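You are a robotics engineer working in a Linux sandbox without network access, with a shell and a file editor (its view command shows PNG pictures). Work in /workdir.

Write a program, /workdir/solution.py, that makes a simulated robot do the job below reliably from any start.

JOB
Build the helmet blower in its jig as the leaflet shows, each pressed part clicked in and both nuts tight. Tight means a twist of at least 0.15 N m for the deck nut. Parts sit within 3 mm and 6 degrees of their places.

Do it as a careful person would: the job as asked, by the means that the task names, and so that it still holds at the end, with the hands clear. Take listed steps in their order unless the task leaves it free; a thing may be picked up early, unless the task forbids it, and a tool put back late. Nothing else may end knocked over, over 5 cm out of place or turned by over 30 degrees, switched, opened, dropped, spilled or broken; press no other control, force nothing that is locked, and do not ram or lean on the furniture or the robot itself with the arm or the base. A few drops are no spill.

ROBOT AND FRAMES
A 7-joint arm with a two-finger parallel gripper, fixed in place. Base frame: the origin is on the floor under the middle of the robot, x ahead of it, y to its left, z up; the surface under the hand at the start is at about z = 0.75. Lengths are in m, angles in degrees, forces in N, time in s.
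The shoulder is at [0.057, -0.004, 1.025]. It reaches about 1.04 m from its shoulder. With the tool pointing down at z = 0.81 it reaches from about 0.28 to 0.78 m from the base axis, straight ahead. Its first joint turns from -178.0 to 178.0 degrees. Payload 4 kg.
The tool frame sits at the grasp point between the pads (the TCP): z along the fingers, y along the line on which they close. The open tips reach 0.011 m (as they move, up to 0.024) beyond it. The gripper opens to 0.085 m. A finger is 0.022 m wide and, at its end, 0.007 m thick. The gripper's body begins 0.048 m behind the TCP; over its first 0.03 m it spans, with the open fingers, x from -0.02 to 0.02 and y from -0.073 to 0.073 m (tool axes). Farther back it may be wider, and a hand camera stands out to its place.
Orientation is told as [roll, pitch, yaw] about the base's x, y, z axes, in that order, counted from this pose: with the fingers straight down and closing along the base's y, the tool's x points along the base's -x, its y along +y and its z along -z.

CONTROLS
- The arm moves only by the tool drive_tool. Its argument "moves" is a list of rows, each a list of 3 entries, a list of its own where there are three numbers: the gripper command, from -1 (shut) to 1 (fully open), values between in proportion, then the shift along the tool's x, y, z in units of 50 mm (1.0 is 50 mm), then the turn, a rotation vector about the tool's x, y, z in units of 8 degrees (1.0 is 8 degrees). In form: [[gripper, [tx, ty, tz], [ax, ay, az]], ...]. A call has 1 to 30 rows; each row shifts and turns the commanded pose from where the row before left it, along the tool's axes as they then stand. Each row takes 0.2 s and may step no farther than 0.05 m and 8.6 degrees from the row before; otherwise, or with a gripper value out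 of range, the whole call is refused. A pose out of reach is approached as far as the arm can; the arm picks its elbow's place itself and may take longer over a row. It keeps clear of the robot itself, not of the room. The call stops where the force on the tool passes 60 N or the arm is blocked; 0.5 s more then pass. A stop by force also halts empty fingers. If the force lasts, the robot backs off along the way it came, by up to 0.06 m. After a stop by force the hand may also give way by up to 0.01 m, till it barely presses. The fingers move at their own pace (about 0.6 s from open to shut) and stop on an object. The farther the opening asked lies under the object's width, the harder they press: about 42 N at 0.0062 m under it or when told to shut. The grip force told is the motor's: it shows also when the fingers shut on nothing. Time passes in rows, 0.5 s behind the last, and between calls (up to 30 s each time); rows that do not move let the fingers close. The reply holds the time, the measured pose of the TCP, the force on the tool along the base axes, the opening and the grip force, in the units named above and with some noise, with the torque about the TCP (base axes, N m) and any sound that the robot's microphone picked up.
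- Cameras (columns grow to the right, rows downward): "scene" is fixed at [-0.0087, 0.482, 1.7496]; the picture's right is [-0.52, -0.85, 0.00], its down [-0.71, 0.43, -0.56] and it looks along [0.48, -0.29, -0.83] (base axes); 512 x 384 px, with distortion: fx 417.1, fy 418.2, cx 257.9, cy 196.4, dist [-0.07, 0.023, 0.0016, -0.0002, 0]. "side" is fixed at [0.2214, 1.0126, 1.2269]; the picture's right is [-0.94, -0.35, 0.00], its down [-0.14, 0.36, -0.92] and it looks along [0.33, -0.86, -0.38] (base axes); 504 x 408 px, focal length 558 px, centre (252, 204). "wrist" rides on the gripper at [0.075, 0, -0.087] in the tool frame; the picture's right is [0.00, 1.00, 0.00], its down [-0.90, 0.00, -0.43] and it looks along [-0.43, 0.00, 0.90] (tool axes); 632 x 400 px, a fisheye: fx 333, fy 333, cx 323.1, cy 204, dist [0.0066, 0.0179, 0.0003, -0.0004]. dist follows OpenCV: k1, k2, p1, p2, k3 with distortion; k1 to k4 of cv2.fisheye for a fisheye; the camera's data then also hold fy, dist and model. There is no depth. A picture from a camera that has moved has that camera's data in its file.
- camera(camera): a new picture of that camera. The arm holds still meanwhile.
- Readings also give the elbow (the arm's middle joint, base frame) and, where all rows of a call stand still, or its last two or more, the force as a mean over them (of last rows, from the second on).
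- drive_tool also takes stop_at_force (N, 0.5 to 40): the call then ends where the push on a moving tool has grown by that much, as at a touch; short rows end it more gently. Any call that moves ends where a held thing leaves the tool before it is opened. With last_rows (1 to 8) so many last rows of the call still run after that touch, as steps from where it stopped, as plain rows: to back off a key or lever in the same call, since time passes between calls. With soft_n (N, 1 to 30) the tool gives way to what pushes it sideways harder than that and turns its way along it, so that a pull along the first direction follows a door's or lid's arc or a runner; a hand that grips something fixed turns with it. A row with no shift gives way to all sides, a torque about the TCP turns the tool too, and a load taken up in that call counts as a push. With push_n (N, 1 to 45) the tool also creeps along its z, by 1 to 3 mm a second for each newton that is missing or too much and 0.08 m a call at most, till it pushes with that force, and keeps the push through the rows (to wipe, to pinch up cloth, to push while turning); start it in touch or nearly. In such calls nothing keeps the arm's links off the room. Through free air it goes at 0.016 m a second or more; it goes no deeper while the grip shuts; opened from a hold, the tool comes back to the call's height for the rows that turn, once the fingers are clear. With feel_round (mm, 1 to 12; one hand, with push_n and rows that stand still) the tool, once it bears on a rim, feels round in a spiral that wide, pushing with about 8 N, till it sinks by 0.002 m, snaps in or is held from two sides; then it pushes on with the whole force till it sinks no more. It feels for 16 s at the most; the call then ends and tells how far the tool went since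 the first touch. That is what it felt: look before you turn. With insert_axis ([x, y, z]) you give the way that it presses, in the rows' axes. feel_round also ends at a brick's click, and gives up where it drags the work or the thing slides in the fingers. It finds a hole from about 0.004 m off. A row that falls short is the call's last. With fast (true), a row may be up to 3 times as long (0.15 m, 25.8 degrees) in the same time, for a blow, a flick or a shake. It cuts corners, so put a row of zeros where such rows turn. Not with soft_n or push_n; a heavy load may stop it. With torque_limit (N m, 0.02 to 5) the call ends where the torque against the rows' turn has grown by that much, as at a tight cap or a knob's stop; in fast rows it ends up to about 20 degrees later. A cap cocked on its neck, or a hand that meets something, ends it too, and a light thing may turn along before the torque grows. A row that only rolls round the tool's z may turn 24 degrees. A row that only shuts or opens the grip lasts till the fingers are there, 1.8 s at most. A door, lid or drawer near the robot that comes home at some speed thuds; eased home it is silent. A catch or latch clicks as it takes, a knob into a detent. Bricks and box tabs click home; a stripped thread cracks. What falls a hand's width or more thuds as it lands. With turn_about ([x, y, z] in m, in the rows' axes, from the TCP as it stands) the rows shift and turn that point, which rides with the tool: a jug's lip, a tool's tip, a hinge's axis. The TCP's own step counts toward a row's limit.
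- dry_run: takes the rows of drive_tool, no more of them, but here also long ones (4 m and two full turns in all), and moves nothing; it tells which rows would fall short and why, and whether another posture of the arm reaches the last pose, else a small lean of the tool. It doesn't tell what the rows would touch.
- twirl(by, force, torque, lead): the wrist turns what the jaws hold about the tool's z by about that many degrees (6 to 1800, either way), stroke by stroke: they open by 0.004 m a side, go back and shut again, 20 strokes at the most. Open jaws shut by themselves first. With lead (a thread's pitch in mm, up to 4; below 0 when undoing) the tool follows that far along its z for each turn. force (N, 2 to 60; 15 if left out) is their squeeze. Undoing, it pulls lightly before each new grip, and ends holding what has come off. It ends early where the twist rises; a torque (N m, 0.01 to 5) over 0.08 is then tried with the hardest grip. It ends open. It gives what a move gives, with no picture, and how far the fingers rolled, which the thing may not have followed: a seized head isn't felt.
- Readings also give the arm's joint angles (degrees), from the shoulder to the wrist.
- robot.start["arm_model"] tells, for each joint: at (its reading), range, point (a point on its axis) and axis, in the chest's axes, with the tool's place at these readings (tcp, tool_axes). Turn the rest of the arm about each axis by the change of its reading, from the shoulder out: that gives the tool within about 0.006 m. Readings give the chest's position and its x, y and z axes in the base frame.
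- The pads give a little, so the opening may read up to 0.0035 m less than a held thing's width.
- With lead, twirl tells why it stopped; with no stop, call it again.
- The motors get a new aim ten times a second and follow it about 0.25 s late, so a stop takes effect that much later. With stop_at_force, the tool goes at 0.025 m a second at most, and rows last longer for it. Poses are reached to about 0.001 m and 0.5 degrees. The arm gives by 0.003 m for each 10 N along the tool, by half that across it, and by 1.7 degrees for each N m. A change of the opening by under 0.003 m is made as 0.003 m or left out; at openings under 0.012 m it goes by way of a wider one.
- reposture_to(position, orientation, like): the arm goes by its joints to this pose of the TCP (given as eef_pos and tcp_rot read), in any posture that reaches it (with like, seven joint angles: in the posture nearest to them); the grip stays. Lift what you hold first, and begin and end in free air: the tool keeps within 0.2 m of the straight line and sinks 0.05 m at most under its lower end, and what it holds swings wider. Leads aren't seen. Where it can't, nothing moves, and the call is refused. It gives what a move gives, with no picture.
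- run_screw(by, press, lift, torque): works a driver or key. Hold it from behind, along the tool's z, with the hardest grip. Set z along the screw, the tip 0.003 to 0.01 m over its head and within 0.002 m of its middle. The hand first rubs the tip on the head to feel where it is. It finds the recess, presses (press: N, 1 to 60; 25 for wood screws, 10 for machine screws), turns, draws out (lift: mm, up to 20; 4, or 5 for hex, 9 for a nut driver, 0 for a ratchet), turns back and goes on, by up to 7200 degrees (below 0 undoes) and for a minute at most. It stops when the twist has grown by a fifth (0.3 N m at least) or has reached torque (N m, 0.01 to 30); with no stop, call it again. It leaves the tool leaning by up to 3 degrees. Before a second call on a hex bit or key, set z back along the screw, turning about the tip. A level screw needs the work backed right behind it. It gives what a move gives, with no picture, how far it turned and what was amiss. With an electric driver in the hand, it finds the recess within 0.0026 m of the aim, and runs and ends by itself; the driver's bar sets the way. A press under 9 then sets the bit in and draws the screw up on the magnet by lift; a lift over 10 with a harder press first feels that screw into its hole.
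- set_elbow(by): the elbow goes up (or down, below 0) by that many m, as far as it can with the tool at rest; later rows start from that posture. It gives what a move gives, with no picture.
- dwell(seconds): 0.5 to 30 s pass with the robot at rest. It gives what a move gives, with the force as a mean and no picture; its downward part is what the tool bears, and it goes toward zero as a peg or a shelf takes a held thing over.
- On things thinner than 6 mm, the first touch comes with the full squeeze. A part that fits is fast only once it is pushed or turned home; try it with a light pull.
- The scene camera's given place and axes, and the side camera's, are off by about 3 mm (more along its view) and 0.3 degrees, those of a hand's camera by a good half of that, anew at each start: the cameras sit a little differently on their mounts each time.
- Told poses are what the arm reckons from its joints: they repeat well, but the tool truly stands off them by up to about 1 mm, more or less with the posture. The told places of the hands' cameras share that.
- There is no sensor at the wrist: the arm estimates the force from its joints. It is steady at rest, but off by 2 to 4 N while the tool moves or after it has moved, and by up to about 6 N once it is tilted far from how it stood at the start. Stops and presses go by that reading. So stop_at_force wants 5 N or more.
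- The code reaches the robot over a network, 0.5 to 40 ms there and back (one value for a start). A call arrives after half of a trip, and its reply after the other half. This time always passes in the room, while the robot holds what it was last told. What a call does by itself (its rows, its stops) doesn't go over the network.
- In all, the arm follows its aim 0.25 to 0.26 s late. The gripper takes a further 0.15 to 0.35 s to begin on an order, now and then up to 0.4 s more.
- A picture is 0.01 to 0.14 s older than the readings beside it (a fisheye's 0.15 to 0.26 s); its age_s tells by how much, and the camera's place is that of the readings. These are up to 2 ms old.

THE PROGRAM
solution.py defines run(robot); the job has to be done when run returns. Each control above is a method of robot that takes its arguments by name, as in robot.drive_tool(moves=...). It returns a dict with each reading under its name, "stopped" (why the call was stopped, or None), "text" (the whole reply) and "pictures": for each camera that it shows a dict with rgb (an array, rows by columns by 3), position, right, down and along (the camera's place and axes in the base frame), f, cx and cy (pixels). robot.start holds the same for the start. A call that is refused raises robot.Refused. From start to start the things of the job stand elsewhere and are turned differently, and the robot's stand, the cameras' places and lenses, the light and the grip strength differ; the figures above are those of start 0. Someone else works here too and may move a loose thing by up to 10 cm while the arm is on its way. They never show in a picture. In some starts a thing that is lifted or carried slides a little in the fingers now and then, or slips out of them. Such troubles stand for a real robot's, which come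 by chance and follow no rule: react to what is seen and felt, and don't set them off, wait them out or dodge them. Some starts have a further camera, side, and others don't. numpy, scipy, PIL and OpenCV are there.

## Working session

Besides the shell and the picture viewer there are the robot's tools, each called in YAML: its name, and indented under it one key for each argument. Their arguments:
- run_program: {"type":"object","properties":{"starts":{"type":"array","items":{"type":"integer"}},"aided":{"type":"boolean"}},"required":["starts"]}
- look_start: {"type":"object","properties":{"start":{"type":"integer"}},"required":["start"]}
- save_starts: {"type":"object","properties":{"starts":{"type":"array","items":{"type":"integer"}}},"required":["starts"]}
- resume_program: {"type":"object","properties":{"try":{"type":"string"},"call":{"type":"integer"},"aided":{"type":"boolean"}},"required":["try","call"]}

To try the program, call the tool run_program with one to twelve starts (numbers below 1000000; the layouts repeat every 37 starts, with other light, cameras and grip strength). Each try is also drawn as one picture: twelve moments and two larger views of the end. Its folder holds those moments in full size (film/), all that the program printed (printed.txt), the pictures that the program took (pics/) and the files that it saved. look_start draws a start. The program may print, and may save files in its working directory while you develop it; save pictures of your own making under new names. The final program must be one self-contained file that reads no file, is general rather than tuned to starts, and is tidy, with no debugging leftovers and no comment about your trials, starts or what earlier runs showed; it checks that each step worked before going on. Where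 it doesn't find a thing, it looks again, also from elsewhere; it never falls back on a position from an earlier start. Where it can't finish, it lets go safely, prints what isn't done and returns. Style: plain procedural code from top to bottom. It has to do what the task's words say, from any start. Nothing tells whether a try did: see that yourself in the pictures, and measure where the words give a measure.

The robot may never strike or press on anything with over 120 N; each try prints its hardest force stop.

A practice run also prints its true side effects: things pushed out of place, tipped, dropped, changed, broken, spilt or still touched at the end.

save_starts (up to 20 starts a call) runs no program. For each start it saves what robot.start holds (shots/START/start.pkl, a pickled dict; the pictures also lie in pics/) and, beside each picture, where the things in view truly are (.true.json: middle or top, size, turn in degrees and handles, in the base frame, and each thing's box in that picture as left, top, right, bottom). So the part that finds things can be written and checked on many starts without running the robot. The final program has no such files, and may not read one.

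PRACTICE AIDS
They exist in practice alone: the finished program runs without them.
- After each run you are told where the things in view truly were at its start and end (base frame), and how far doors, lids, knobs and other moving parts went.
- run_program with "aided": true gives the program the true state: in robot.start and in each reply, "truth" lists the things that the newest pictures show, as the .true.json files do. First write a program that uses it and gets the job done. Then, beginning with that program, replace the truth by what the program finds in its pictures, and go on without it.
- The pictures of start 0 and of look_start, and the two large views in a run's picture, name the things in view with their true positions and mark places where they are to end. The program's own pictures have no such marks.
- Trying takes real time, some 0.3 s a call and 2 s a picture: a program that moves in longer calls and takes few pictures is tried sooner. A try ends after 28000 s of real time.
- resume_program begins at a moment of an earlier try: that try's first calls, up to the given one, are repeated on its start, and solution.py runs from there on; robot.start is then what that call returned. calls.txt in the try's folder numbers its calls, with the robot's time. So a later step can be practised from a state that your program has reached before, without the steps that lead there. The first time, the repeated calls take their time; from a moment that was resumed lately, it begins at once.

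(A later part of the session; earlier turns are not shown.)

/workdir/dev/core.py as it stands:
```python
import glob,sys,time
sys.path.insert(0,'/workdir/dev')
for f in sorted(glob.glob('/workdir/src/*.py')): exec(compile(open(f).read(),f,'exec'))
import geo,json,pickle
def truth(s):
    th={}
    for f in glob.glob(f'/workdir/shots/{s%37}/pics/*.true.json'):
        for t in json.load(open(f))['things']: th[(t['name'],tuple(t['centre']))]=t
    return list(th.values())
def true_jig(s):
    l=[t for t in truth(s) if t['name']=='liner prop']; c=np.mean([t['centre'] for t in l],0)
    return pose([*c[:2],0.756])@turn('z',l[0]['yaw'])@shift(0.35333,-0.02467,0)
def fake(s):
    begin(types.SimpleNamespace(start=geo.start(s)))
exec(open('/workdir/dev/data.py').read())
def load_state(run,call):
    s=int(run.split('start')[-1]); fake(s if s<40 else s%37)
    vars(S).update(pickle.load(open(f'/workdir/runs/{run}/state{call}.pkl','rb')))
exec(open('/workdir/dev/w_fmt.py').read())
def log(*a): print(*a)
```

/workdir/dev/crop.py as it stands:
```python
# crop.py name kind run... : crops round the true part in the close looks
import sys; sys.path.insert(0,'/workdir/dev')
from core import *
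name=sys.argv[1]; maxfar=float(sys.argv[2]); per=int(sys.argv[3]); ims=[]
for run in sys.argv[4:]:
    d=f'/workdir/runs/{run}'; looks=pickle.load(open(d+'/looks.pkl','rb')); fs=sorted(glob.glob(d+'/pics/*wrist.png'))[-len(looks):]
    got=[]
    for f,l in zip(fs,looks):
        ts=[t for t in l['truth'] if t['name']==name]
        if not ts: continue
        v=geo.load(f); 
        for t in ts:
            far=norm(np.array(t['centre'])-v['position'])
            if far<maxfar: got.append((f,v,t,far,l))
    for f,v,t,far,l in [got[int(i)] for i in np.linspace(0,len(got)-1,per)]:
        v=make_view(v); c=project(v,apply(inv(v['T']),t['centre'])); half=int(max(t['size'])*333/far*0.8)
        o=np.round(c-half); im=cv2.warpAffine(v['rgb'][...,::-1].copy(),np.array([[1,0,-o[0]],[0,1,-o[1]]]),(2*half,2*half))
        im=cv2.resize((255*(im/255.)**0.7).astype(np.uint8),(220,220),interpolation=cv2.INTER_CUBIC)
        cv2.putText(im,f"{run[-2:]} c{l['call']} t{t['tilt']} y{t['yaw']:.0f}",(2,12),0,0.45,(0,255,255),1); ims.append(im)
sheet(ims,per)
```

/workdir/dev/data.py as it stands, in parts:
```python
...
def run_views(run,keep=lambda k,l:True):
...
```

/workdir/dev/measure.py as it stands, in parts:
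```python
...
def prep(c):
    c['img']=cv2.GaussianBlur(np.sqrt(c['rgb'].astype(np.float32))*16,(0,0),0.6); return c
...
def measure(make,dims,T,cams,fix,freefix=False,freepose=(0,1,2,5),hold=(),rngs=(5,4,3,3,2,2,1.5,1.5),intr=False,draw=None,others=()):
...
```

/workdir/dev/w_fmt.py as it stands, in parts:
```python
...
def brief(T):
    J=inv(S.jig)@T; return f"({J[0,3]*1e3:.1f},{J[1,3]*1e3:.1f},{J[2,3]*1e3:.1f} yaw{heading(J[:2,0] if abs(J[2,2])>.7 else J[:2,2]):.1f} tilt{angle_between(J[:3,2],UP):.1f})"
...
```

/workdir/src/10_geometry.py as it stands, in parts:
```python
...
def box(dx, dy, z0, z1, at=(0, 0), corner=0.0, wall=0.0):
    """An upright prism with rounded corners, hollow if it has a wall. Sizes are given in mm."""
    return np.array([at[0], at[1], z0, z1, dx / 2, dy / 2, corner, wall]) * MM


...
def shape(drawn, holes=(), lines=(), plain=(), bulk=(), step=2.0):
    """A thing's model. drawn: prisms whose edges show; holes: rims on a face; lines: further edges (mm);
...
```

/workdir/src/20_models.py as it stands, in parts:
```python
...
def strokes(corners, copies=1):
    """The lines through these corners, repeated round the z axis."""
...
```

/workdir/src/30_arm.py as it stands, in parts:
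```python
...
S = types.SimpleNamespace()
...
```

```bash
cd /workdir && timeout 200 python3 dev/crop.py "air duct" 0.24 6 011_start47 && cp tmp/a.png tmp/b.png && cat > tmp/t.py <<'EOF'
exec(open('/workdir/dev/core.py').read())
import measure as M
def filt(t=11.8,l=69.5,h=47.7,pl=30,p0=6,p1=42,x=6.2): return shape([box(t,l,0,h)],lines=strokes([(x,-pl,p0),(x,pl,p0),(x,pl,p1),(x,-pl,p1),(x,-pl,p0)],2))
run='011_start47'
print(open(f'/workdir/runs/{run}/log.txt').read().split('CHECKPOINT left filter')[1][:1500])
V=run_views(run,lambda k,l:105<l['call']<135 and not l['held']); ims=[]
for vs in (V[:3],V[3:6]):
    T=next(p for p in vs[-1]['look']['parts'] if p['name']=='left filter')['T']; print([v['look']['call'] for v in vs],brief(T))
    d=[]; M.measure(filt,dict(t=11.8,l=69.5,h=47.7,pl=30,p0=6,p1=42,x=6.2),T,[M.prep(dict(v)) for v in vs],S.mount,freepose=(0,1,2,3,4,5),draw=d); ims+=[cv2.resize(i,(220,220)) for i in d]
cv2.imwrite('/workdir/tmp/a.png',np.vstack([cv2.imread('/workdir/tmp/b.png'),np.hstack(ims)]))
EOF
timeout 300 python3 tmp/t.py | cut -c1-200
```

```text
[113 200s 597r] inspect left filter [np.float64(0.46)] (69.3,94.4,-0.3 yaw107.8 tilt90.6) moved [0.1 0.2 0.1 0.3 0.1 -0.3] T(1.5,-0.4,1.0 z[0.75, 0.762] tilt90 yaw-27.0)
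[113 200s 597r] flat 0.44 [-0.3 -0.1 0.1 0.1 -0.6 -0.0] T(1.5,-0.6,1.6 z[0.75, 0.762] tilt90 yaw-27.0)
[113 200s 601r] plan left filter park c3.4 w70 tipz21.3 m5/5 lean15/15 wrist33/14 to(170.9,-192.2,0.0 yaw67.7 tilt90.0)
[115 210s 618r] hover 0.49 [0.0 -0.2 -0.1 -0.1 -0.0 0.0]
[118 214s 628r] grip 70.1 of 70.0 40.0 [-0.6 -0.0 -1.0 -0.0 0.2 0.0]
[119 214s 631r] gripped 0.41 [0.6 -0.0 1.0 0.0 0.0 -0.0] T(1.4,-0.6,1.6 z[0.75, 0.762] tilt90 yaw-59.0)
[122 219s 643r] hold 0.38 [-0.2 0.0 0.0 0.0 0.0 -0.0] T(0.5,-0.8,1.8 z[0.765, 0.778] tilt90 yaw130.0)
[124 221s 647r] put [-0.2 0.5 0.1 0.1 0.1 0.1] [0.2, -0.4, 2.5] None
[131 231s 664r] inspect left filter [np.float64(0.52)] (170.6,-192.1,-0.4 yaw67.8 tilt90.0) moved [0.2 0.8 0.1 -0.1 0.1 -0.3] T(1.9,-0.4,1.2 z[0.75, 0.762] tilt90 yaw-67.0)
[131 231s 664r] flat 0.5 [-0.4 -0.1 -0.0 -0.0 0.0 0.2] T(1.8,-0.4,1.5 z[0.75, 0.762] tilt90 yaw-67.0)
[131 231s 666r] plan left filter park c3.4 w70 tipz26.7 m5/5 lean21/69 wrist14/-40 to(180.0,-170.0,-6.0 yaw14.8 tilt0.0)
[133 239s 680r] hover 0.47 [0.0 0.0 0.0 -0.1 -0.0 0.0]
[136 243s 686r] grip 70.1 of 70.0 40.6 [-0.2 0.2 0.1 0.3 0.1 -0.1]
[137 243s 689r] gripped 0.35 [0.5 0.0 -0.1 -0.0 0.0 0.2] T(1.0,-1.8,1.3 z[0.75, 0.762] tilt90 yaw149.0)
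[140 249s 705r] hold 0.26 [-0.3 -0.0 -0.0 0.0 -0.0 -0.3] T(2.1,2.8,3.0 z[0.762, 0.8
[108, 111, 113] (69.5,94.3,-0.3 yaw108.2 tilt90.5)
  t=10.76(0.10) l=70.01(0.06) h=48.28(0.05) pl=29.92(0.03) p0=6.14(0.05) p1=42.17(0.05) x=5.95(0.08)
  pose [ 403.05 -612.51  758.07] [176.79  89.67 149.73] rms 0.31 n 753 support 0.62
[115, 129, 131] (171.3,-192.5,-0.2 yaw67.7 tilt89.9)
  t=11.63(0.16) l=69.71(0.07) h=48.09(0.04) pl=29.85(0.04) p0=6.07(0.04) p1=42.11(0.04) x=6.18(0.09)
  pose [ 128.41 -482.34  757.34] [ 21.57  89.96 -45.48] rms 0.24 n 550 support 0.75Traceback (most recent call last):
  File "/workdir/tmp/t.py", line 10, in <module>
    cv2.imwrite('/workdir/tmp/a.png',np.vstack([cv2.imread('/workdir/tmp/b.png'),np.hstack(ims)]))
                                     ~~~~~~~~~^^^^^^^^^^^^^^^^^^^^^^^^^^^^^^^^^^^^^^^^^^^^^^^^^^^
    return _nx.concatenate(arrs, 0, dtype=dtype, casting=casting)
           ~~~~~~~~~~~~~~~^^^^^^^^^^^^^^^^^^^^^^^^^^^^^^^^^^^^^^^
ValueError: all the input array dimensions except for the concatenation axis must match exactly, but along dimension 1, the array at index 0 has size 1320 and the array at index 1 has size 1100
```

View /workdir/tmp/a.png

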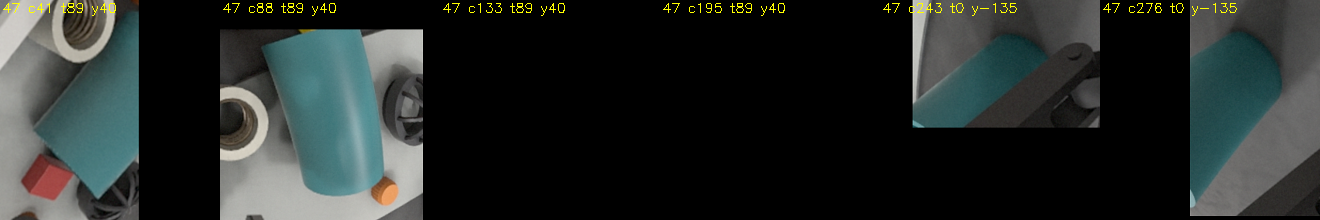

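```bash
cd /workdir && wc -l src/*.py && cat src/10_geometry.py src/20_models.py src/30_arm.py
```

```text
  195 src/10_geometry.py
  131 src/20_models.py
  134 src/30_arm.py
  196 src/40_vision.py
   53 src/45_search.py
  226 src/47_detect.py
   84 src/50_travel.py
   68 src/60_survey.py
  180 src/65_plan.py
  192 src/70_handle.py
  115 src/75_fit.py
  122 src/90_job.py
 1696 total
import functools
import itertools
import types

import cv2
import numpy as np
from scipy.spatial.transform import Rotation

MM = 0.001
UP = np.array([0.0, 0.0, 1.0])
BENCH_HEIGHT = 0.75


# ---------------------------------------------------------------- poses (4 x 4, base frame, m)

def pose(p=(0, 0, 0), R=None):
    T = np.eye(4)
    T[:3, 3] = p
    if R is not None:
        T[:3, :3] = R
    return T


def shift(x=0.0, y=0.0, z=0.0):
    return pose((x, y, z))


def turn(axis, degrees):
    """A turn about 'x', 'y' or 'z'."""
    T = np.eye(4)
    i, j = {"x": (1, 2), "y": (2, 0), "z": (0, 1)}[axis]
    T[i, i] = T[j, j] = np.cos(np.radians(degrees))
    T[j, i] = np.sin(np.radians(degrees))
    T[i, j] = -T[j, i]
    return T


def twist(v):
    """The pose of a shift (m) and a rotation vector (radians)."""
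    return pose(v[:3], Rotation.from_rotvec(v[3:]).as_matrix())


def untwist(T):
    return np.r_[T[:3, 3], Rotation.from_matrix(T[:3, :3]).as_rotvec()]


def inv(T):
    return pose(-T[:3, :3].T @ T[:3, 3], T[:3, :3].T)


def apply(T, points):
    return np.asarray(points) @ T[:3, :3].T + T[:3, 3]


def norm(v):
    return np.sqrt(np.sum(np.square(v), axis=-1))


def unit(v):
    return v / (norm(v)[..., None] + 1e-12)


def wrap(degrees):
    return (degrees + 180.0) % 360.0 - 180.0


def heading(v):
    return np.degrees(np.arctan2(v[1], v[0]))


def angle_between(a, b):
    return np.degrees(np.arccos(np.clip(np.dot(unit(a), unit(b)), -1, 1)))


# ---------------------------------------------------------------- shapes

def box(dx, dy, z0, z1, at=(0, 0), corner=0.0, wall=0.0):
    """An upright prism with rounded corners, hollow if it has a wall. Sizes are given in mm."""
    return np.array([at[0], at[1], z0, z1, dx / 2, dy / 2, corner, wall]) * MM


def rod(diameter, z0, z1, at=(0, 0), wall=0.0):
    return box(diameter, diameter, z0, z1, at, diameter / 2, wall)


def outline(prism, inset, step):
    """Points round a prism's section, and the outward normals there."""
    x, y, _, _, hx, hy, corner, _ = prism
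    r = max(corner - inset, 0.0)
    a, b = hx - inset - r, hy - inset - r
    points, normals = [], []
    for quarter, (sx, sy) in enumerate(((1, 1), (-1, 1), (-1, -1), (1, -1))):
        n = int(np.ceil(r * np.pi / 2 / step)) + 1 if r > 1e-6 else 0
        angles = (quarter + (np.arange(n) + 0.5) / max(n, 1)) * np.pi / 2
        arc = np.c_[np.cos(angles), np.sin(angles)]
        points.append([x + sx * a, y + sy * b] + r * arc)
        normals.append(arc)
        side = np.array([(0, 1), (-1, 0), (0, -1), (1, 0)][quarter], float)
        half, out = (a, b + r) if quarter % 2 == 0 else (b, a + r)
        n = int(round(2 * half / step))
        along = ((np.arange(n) + 0.5) / max(n, 1) * 2 - 1) * half
        points.append([x, y] + side * out + along[:, None] * [-side[1], side[0]])
        normals.append(np.tile(side, (n, 1)))
    return np.vstack(points), np.vstack(normals)


def section_distance(prism, x, y):
    """Signed distance in the plane from a prism's outer outline."""
    qx = np.abs(x - prism[0]) - prism[4] + prism[6]
    qy = np.abs(y - prism[1]) - prism[5] + prism[6]
    return np.hypot(np.maximum(qx, 0), np.maximum(qy, 0)) + np.minimum(np.maximum(qx, qy), 0) - prism[6]


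def distance(solids, points):
    """Signed distance of points from a set of prisms, in the prisms' frame."""
    best = np.full(points.shape[:-1], np.inf)
    for prism in solids:
        d = section_distance(prism, points[..., 0], points[..., 1])
        if prism[7]:
            d = np.abs(d + prism[7] / 2) - prism[7] / 2
        h = np.maximum(prism[2] - points[..., 2], points[..., 2] - prism[3])
        best = np.minimum(best, np.hypot(np.maximum(d, 0), np.maximum(h, 0)) + np.minimum(np.maximum(d, h), 0))
    return best


def hidden(solids, points, eye, margin=-0.15 * MM):
    """Which points the prisms hide from the eye; all in the prisms' frame."""
    out = np.zeros(len(points), bool)
    if not len(solids) or not len(points):
        return out
    way = eye - points
    way[np.abs(way) < 1e-9] = 1e-9
    s = np.asarray(solids)
    low = np.c_[s[:, 0] - s[:, 4], s[:, 1] - s[:, 5], s[:, 2]] - margin
    high = np.c_[s[:, 0] + s[:, 4], s[:, 1] + s[:, 5], s[:, 3]] + margin
    ta, tb = (low[:, None] - points) / way, (high[:, None] - points) / way
    t0 = np.maximum(np.minimum(ta, tb).max(2), 0)
    t1 = np.minimum(np.maximum(ta, tb).min(2), 1)
    k, i = np.nonzero(t0 < t1)
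    t = t0[k, i] + np.linspace(0, 1, 7)[:, None] * (t1[k, i] - t0[k, i])
    d = section_distance(s[k].T, points[i, 0] + t * way[i, 0], points[i, 1] + t * way[i, 1])
    out[i[(d.min(0) < margin) & ((s[k, 7] == 0) | (d.max(0) > -s[k, 7] - margin))]] = True
    return out


def line_samples(a, b, step):
    n = max(1, int(round(norm(b - a) / step)))
    points = a + ((np.arange(n) + 0.5) / n)[:, None] * (b - a)
    return points, np.tile(unit(b - a), (n, 1))


def shape(drawn, holes=(), lines=(), plain=(), bulk=(), step=2.0):
    """A thing's model. drawn: prisms whose edges show; holes: rims on a face; lines: further edges (mm);
    plain: prisms that hide things but show no edges; bulk: prisms that only the hand has to keep clear of."""
    step *= MM
    edges = [line_samples(np.array(a) * MM, np.array(b) * MM, step) for a, b in lines]
    rims = [(p, 0.0, p[2:4]) for p in drawn] + [(p, p[7], p[2:4]) for p in drawn if p[7]]
    for prism, inset, heights in rims + [(p, 0.0, p[3:4]) for p in holes]:
        xy, n = outline(prism, inset, step)
        for z in heights:
            edges.append((np.c_[xy, np.full(len(xy), z)], np.c_[-n[:, 1], n[:, 0], np.zeros(len(xy))]))
        if prism[6] <= inset and len(heights) == 2:
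            for sx, sy in itertools.product((-1, 1), repeat=2):
                c = prism[:2] + [sx * (prism[4] - inset), sy * (prism[5] - inset)]
                edges.append(line_samples(np.r_[c, prism[2]], np.r_[c, prism[3]], step))
    room = list(drawn) + list(plain) + list(bulk)
    skin = []
    for prism in room:
        xy = outline(prism, 0.0, max(4 * MM, prism[4] / 8))[0]
        for z in np.linspace(prism[2], prism[3], 2 + int((prism[3] - prism[2]) / 0.012)):
            skin.append(np.c_[xy, np.full(len(xy), z)])
    skin = np.vstack(skin)
    middle = (skin.min(0) + skin.max(0)) / 2
    weight = np.average([[0, 0, p[2:4].mean()] for p in room], 0, [p[4] * p[5] * (p[3] - p[2]) for p in room])
    return dict(points=np.vstack([e[0] for e in edges]), tangents=np.vstack([e[1] for e in edges]),
                rounded=[p for p in drawn if p[6] > 0], solids=list(drawn) + list(plain), room=room,
                step=step, skin=skin, middle=middle, weight=weight, reach=norm(skin - middle).max())


def visible_edges(model, eye):
    """The points and tangents of the edges and outlines that an eye sees, in the model's frame."""
    edges = [(model["points"], model["tangents"])]
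    for x, y, z0, z1, hx, hy, r, _ in model["rounded"]:
        for sx, sy in itertools.product((-1, 1), repeat=2):
            cx, cy = x + sx * (hx - r), y + sy * (hy - r)
            far = np.hypot(eye[0] - cx, eye[1] - cy)
            if far > r * 1.05:
                for side in (-1, 1):
                    a = np.arctan2(eye[1] - cy, eye[0] - cx) + side * np.arccos(r / far)
                    if np.cos(a) * sx > 0 and np.sin(a) * sy > 0:
                        c = [cx + r * np.cos(a), cy + r * np.sin(a)]
                        edges.append(line_samples(np.array(c + [z0]), np.array(c + [z1]), model["step"]))
    points, tangents = np.vstack([e[0] for e in edges]), np.vstack([e[1] for e in edges])
    keep = ~hidden(model["solids"], points, eye) & (np.abs((unit(eye - points) * tangents).sum(1)) < 0.97)
    return points[keep], tangents[keep]


# ---------------------------------------------------------------- the parts (mm, z up from the foot)

def strokes(corners, copies=1):
    """The lines through these corners, repeated round the z axis."""
    lines = []
    for k in range(copies):
        c = apply(turn("z", 360 / copies * k), corners)
        lines += list(zip(c, c[1:]))
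    return lines


FAN_BLADES = strokes([(9, 3.1, 1.4), (27.1, 3.1, 1.4), (27.1, -3.1, 9.9), (9, -3.1, 9.9)], 7)
GUARD_RIBS = [line for y in (-1.7, 1.7) for line in strokes(
    [(25.6 * np.cos(a), y, 18.8 + 16.2 * np.sin(a)) for a in np.radians([10, 30, 45, 60, 75])], 8)]
FILTER_PANELS = strokes([(6.2, -30, 6), (6.2, 30, 6), (6.2, 30, 42), (6.2, -30, 42), (6.2, -30, 6)], 2)

CORNERS = [(70, 47), (-70, 47), (70, -47), (-70, -47)]
STUDS = [(52, 0), (-52, 0)]
SLOTS = [(71, 0), (-71, 0)]
TIMER_AT, CUTOUT_AT = (30, -44), (-30, -44)
FLOOR, RIM, DECK_TOP = 4.0, 18.0, 62.0

SHAPES = {
    "base": shape([box(170, 124.2, 0, RIM, corner=12.5, wall=3.3), rod(37, FLOOR, 11.8, wall=3.3),
                   box(27.8, 25.8, FLOOR, 11.8, TIMER_AT, wall=2.55), box(29.7, 19.8, FLOOR, 11.8, CUTOUT_AT, wall=2.55)]
                  + [box(17.9, 75.8, FLOOR, 16, at, wall=2.55) for at in SLOTS]
                  + [rod(5.5, FLOOR, 71, at) for at in STUDS]
                  + [box(101.5, 9.6, 0, 11.6, (0, y)) for y in (-65.7, 65.7)]
                  + [box(9.6, 31.8, 0, 11.6, (x, 0)) for x in (-90.7, 90.7)],
                  plain=[box(169, 123, 0, FLOOR, corner=12.5)], step=3.5),
    "motor": shape([rod(29.2, 0, 28), rod(5, 28, 41.5)], step=1.5),
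    "fan": shape([rod(18, 0, 20.3)], lines=FAN_BLADES, plain=[rod(16, 20, 21.5)], bulk=[rod(54.5, 0.5, 10.5)], step=1.5),
    "filter": shape([box(11.8, 69.5, 0, 47.7)], lines=FILTER_PANELS),
    "timer": shape([box(21.4, 19.6, 0, 39.8), rod(5.8, 39.8, 68.8)], step=1.5),
    "cutout": shape([box(23.4, 13.6, 0, 27.7)], step=1.5),
    "deck": shape([box(170.3, 124.2, 0, 44, corner=12.6), rod(50, 44, 59, wall=4.1)]
                  + [rod(6.6, 44, 53, at) for at in CORNERS],
                  holes=[rod(6.2, 0, 44, at) for at in STUDS] + [rod(6.6, 0, 44, TIMER_AT), rod(31, 0, 44)], step=3.0),
    "nut": shape([rod(22, 0, 12)], holes=[rod(5.2, 0, 12), rod(5.2, 0, 0)], step=1.2),
    "wheel": shape([rod(22.9, 0, 10.2)], holes=[rod(19.9, 0, 13.7)], plain=[rod(19.5, 10, 13.6)], step=1.2),
    "heater": shape([rod(41.5, 0, 30, wall=6.2)], step=1.5),
    "duct": shape([rod(57, 0, 90, wall=3.25)]),
    "guard": shape([rod(56.6, 7.7, 18.8, wall=7), rod(49.4, 0, 7.7, wall=3.4)], lines=GUARD_RIBS,
                   plain=[rod(43.4, 2, 17, wall=0.9)], bulk=[rod(48, 18, 27), rod(36, 27, 33), rod(20, 33, 36.5)], step=1.5),
    "prop": shape([rod(13.1, 0, 71), rod(17.6, 75.5, 80.4)], holes=[rod(10, 0, 85.2)],
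                  plain=[rod(13, 71, 82), rod(9.5, 82, 85)], step=1.5),
}

# Each kind's hue (degrees; None for greys), the turn about its axis after which it looks the same (0: any),
# whether it is the same upside down, and the ways it may rest: the usual ones, then those after a fall.
UPRIGHT, FLAT, EDGE, INVERTED = np.eye(4), turn("y", 90) @ turn("z", 90), turn("y", 90), turn("y", 180)
KINDS = {name: types.SimpleNamespace(hue=hue, spin=spin, flips=flips, rests=rests) for name, hue, spin, flips, *rests in (
    ("deck", None, 360, False, [UPRIGHT]),
    ("duct", 182, 0, True, [UPRIGHT, FLAT]),
    ("prop", 48, 0, False, [UPRIGHT], [FLAT]),
    ("filter", None, 180, True, [UPRIGHT, EDGE], [FLAT]),
    ("heater", None, 0, True, [UPRIGHT], [FLAT]),
    ("guard", None, 45, False, [UPRIGHT]),
    ("fan", None, 360 / 7, False, [UPRIGHT], [INVERTED]),
    ("timer", 222, 180, False, [UPRIGHT, FLAT, EDGE]),
    ("cutout", 0, 180, True, [UPRIGHT, FLAT, EDGE]),
    ("wheel", 24, 0, False, [UPRIGHT], [FLAT, INVERTED]),
    ("motor", None, 0, False, [UPRIGHT, FLAT]),
    ("nut", None, 0, True, [UPRIGHT], [FLAT]))}

# The bench round the jig, in the jig's frame: x along the mat, y away from the robot, z up from the mat.
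MAT = box(882, 165, -6, 0)
BENCH = [(np.eye(4), shape([MAT], plain=[box(1250, 460, -40, -6, (0, -95)), box(1250, 500, -40, -12, (0, 385))], step=5)),
         (np.eye(4), shape([box(17.6, 75.8, 0, 9.5, (x, 40), wall=2.5) for x in (135, 180)], step=5)),
         (shift(-0.408, 0.102, -0.006) @ turn("x", -30), shape([box(430, 10, 0, 310, (0, 5))], step=20)),
         (np.eye(4), shape([rod(76, -10, 52, (205, 158)), box(50, 60, -10, 22, (265, 150)),
                            box(100, 180, -10, 4, (330, 185)), box(230, 180, -10, 12, (530, 200)),
                            rod(290, -10, 290, (215, 385)), box(150, 200, -10, 140, (-75, 390)),
                            box(260, 260, -10, 200, (540, 410))], step=20))]


# ---------------------------------------------------------------- the hand (tool frame)

WIDEST = 0.085
CAMERA_AT = np.array([0.075, 0.0, -0.087])


def fingertip(opening):
    """How far the tips stand out beyond the TCP at this opening."""
    return np.sqrt(0.0575 ** 2 - (opening / 2 - 0.0057) ** 2) - 0.033


def link(a, b, width, thickness):
    d = b - a
    return (shift(0, *a * MM) @ turn("x", -np.degrees(np.arctan2(*d))),
            [box(width, thickness, -0.3 * thickness, norm(d) + 0.3 * thickness)])


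def fingers(opening):
    """The two finger linkages as (pose, prisms)."""
    half, tip = opening / MM / 2, fingertip(opening) / MM
    root, pivot = np.array([13.2, -77.5]), np.array([half + 7.5, tip - 44.5])
    swing = np.arctan2(37, 44) - np.arctan2(*(pivot - root))
    outer = pivot + [18, -6.5]
    crank = np.array([30.6, -83.5]) + 31.7 * np.array([np.cos(swing - 0.12), np.sin(swing - 0.12)])
    out = [(np.eye(4), [box(22, 7, tip - 37.5, tip, (0, s * (half + 3.5))) for s in (1, -1)]
            + [box(15, 7, tip - 42, tip - 10, (0, s * (half + 10))) for s in (1, -1)])]
    for m in (np.array([1, 1]), np.array([-1, 1])):
        out += [link(m * pivot, m * outer, 27, 12), link(m * root, m * pivot, 39, 12), link(m * outer, m * crank, 27, 11)]
    return out


HAND_BODY = [(np.eye(4), [box(28, 40, -100, -49), box(32, 80, -100, -62), rod(76, -140, -100),
                          box(24, 30, -122, -83, (-41, 0)), box(50, 96, -166, -141, (55, 0)), rod(92, -320, -140)]),
             (pose(CAMERA_AT) @ turn("y", -25.5), [box(28, 28, -27, 1)])]


def surface(bodies, step):
    """Points on the sides and lower ends of the hand's prisms."""
    out = []
    for T, prisms in bodies:
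        for p in prisms:
            xy = np.vstack([outline(p, 0.0, step)[0], p[:2] + (p[4:6] - 0.3 * p[6]) * [(1, 1), (1, -1), (-1, 1), (-1, -1)]])
            out += [apply(T, np.c_[xy, np.full(len(xy), z)]) for z in np.linspace(p[2], p[3], 2 + int((p[3] - p[2]) / step))]
            for inset in np.arange(step, min(p[4:6]), step):
                xy = outline(p, inset, step)[0]
                out.append(apply(T, np.c_[xy, np.full(len(xy), p[3])]))
    return np.vstack(out)


@functools.lru_cache(maxsize=None)
def hand_points(opening_mm):
    linkage = fingers(opening_mm * MM)
    return np.vstack([surface(linkage[:1], 3 * MM), surface(linkage[1:], 6 * MM), surface(HAND_BODY, 10 * MM)])


# ---------------------------------------------------------------- the arm

# What the program knows: the last reading, the commanded pose and opening, the jig, the parts, what is held.
S = types.SimpleNamespace()
DOWN = pose(R=np.diag([-1.0, 1.0, -1.0]))


class Trouble(Exception):
    """A step went wrong in a way that asks for a new look and another try."""


class Stuck(Exception):
    """The job can not go on."""


def take_reading(reply):
    S.reply = reply
    S.tool = pose(reply["eef_pos"], Rotation.from_euler("xyz", reply["tcp_rot"], degrees=True).as_matrix()) @ DOWN
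    S.width = reply["gripper_width"]
    S.clicked = S.clicked or "snap" in reply["text"] or "click" in reply["text"]
    return reply


def begin(robot):
    S.robot, S.clicked = robot, False
    take_reading(robot.start)
    S.aim, S.opening = S.tool, WIDEST
    arm = robot.start["arm_model"]
    point = np.array(arm["point"])
    S.shoulder = np.r_[point[0, :2], point[1, 2]] + robot.start["chest position"]
    S.upper_arm, S.forearm = norm(point[3] - point[1]), norm(point[5] - point[3])
    S.hand_length = norm(arm["tcp"] - point[5])
    S.mount = np.eye(4)
    S.jig, S.parts, S.held, S.hold, S.mistaken = None, [], None, None, []


def azimuth(p):
    return heading(p[:2] - S.shoulder[:2])


def lean_and_wrist(T):
    """A tool pose as its lean from straight down (a rotation vector) and the wrist's turn in degrees,
    which is 0 with the camera on the side away from the robot."""
    axis = np.cross(-UP, T[:3, 2])
    lean = unit(axis) * np.arctan2(norm(axis), -T[2, 2])
    level = Rotation.from_rotvec(-lean).apply(T[:3, 0])
    return lean, wrap(heading(level) - azimuth(T[:3, 3]))


def tool_at(p, wrist=0.0, lean=(0.0, 0.0, 0.0)):
    p = np.asarray(p, float)
    return twist(np.r_[p, lean]) @ turn("z", azimuth(p) + wrist + 180) @ DOWN


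def strain(T):
    """0 for an easy pose of the arm, growing toward its limits, infinite beyond them."""
    to_wrist = T[:3, 3] - S.hand_length * T[:3, 2] - S.shoulder
    d, flat = norm(to_wrist), norm(to_wrist[:2])
    longest = S.upper_arm + S.forearm - 0.012
    if not 0.29 < d < longest or flat < 0.22:
        return np.inf
    droop = np.arccos((S.forearm ** 2 + d * d - S.upper_arm ** 2) / (2 * S.forearm * d))
    slope = np.arctan2(to_wrist[2], flat) - droop
    bend = angle_between(np.r_[to_wrist[:2] / flat * np.cos(slope), np.sin(slope)], T[:3, 2])
    lean, wrist = lean_and_wrist(T)
    widest = 165 - 0.8 * np.degrees(norm(lean))
    if bend > 110 or abs(wrist) > widest:
        return np.inf
    return (wrist / widest) ** 4 + max(0.0, d - longest + 0.02) / 0.02 + max(0.0, bend - 95) / 15


def between(a, b, step, spin):
    """Poses from a to b: a straight line, with the wrist turning the way that its joint allows."""
    (lean_a, wrist_a), (lean_b, wrist_b) = lean_and_wrist(a), lean_and_wrist(b)
    if abs(wrist_a - wrist_b) > 340:
        wrist_b = wrist_a + wrap(wrist_b - wrist_a)
    yaw_a = azimuth(a[:3, 3]) + wrist_a
    yaw = wrap(azimuth(b[:3, 3]) - azimuth(a[:3, 3])) + wrist_b - wrist_a
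    whole = np.degrees(norm(lean_b - lean_a)) + abs(yaw)
    n = max(1, int(np.ceil(max(norm(b[:3, 3] - a[:3, 3]) / step, whole / spin))))
    return [twist(np.r_[a[:3, 3] + f * (b[:3, 3] - a[:3, 3]), lean_a + f * (lean_b - lean_a)])
            @ turn("z", yaw_a + f * yaw + 180) @ DOWN for f in np.arange(1, n + 1) / n]


def row(step=np.eye(4)):
    v = untwist(step)
    return [float(np.clip(2 * S.opening / WIDEST - 1, -1, 1)), (v[:3] / 0.05).tolist(), (np.degrees(v[3:]) / 8).tolist()]


def drive(path, **options):
    """One call through these poses. Returns whether it ran to its end."""
    reply = take_reading(S.robot.drive_tool(moves=[row(inv(a) @ b) for a, b in zip([S.aim] + path, path)], **options))
    whole = not reply["stopped"] and "out of reach" not in reply["text"]
    S.aim = path[-1] if whole and "push_n" not in options else S.tool
    return whole


def move(*goals, step=0.045, settle=0, **options):
    """Drives through the goals in turn. Returns whether the tool got there unhindered."""
    path = [S.aim]
    for goal in goals:
        path += between(path[-1], goal, step, 8.0)
    path += [path[-1]] * settle
    for i in range(1, len(path), 30):
        if not drive(path[i:i + 30], **options):
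            return False
        miss = untwist(inv(S.aim) @ S.tool)
        if norm(miss[:3]) > 0.004 or norm(miss[3:]) > 0.04:
            drive([S.aim @ twist(miss * min(1.0, 0.045 / norm(miss[:3]), 0.14 / norm(miss[3:])))])
            return False
        S.aim = S.aim @ twist(0.25 * miss)
    return True


def lean_toward(goal, step=0.0025):
    """Aims at a pose beyond what is in the way, so that the arm's own give makes the push."""
    return drive(between(S.aim, goal, step, 8.0) + [goal] * 2)


def roll(degrees, **options):
    """Turns the tool about its own axis."""
    n = int(np.ceil(abs(degrees) / 23.9))
    return drive([S.aim @ turn("z", degrees * k / n) for k in range(1, n + 1)], **options)


def set_opening(opening):
    S.opening = min(max(opening, 0.0), WIDEST)
    drive([S.aim] * 3)


def raised(T, height):
    return shift(0, 0, height) @ T
```

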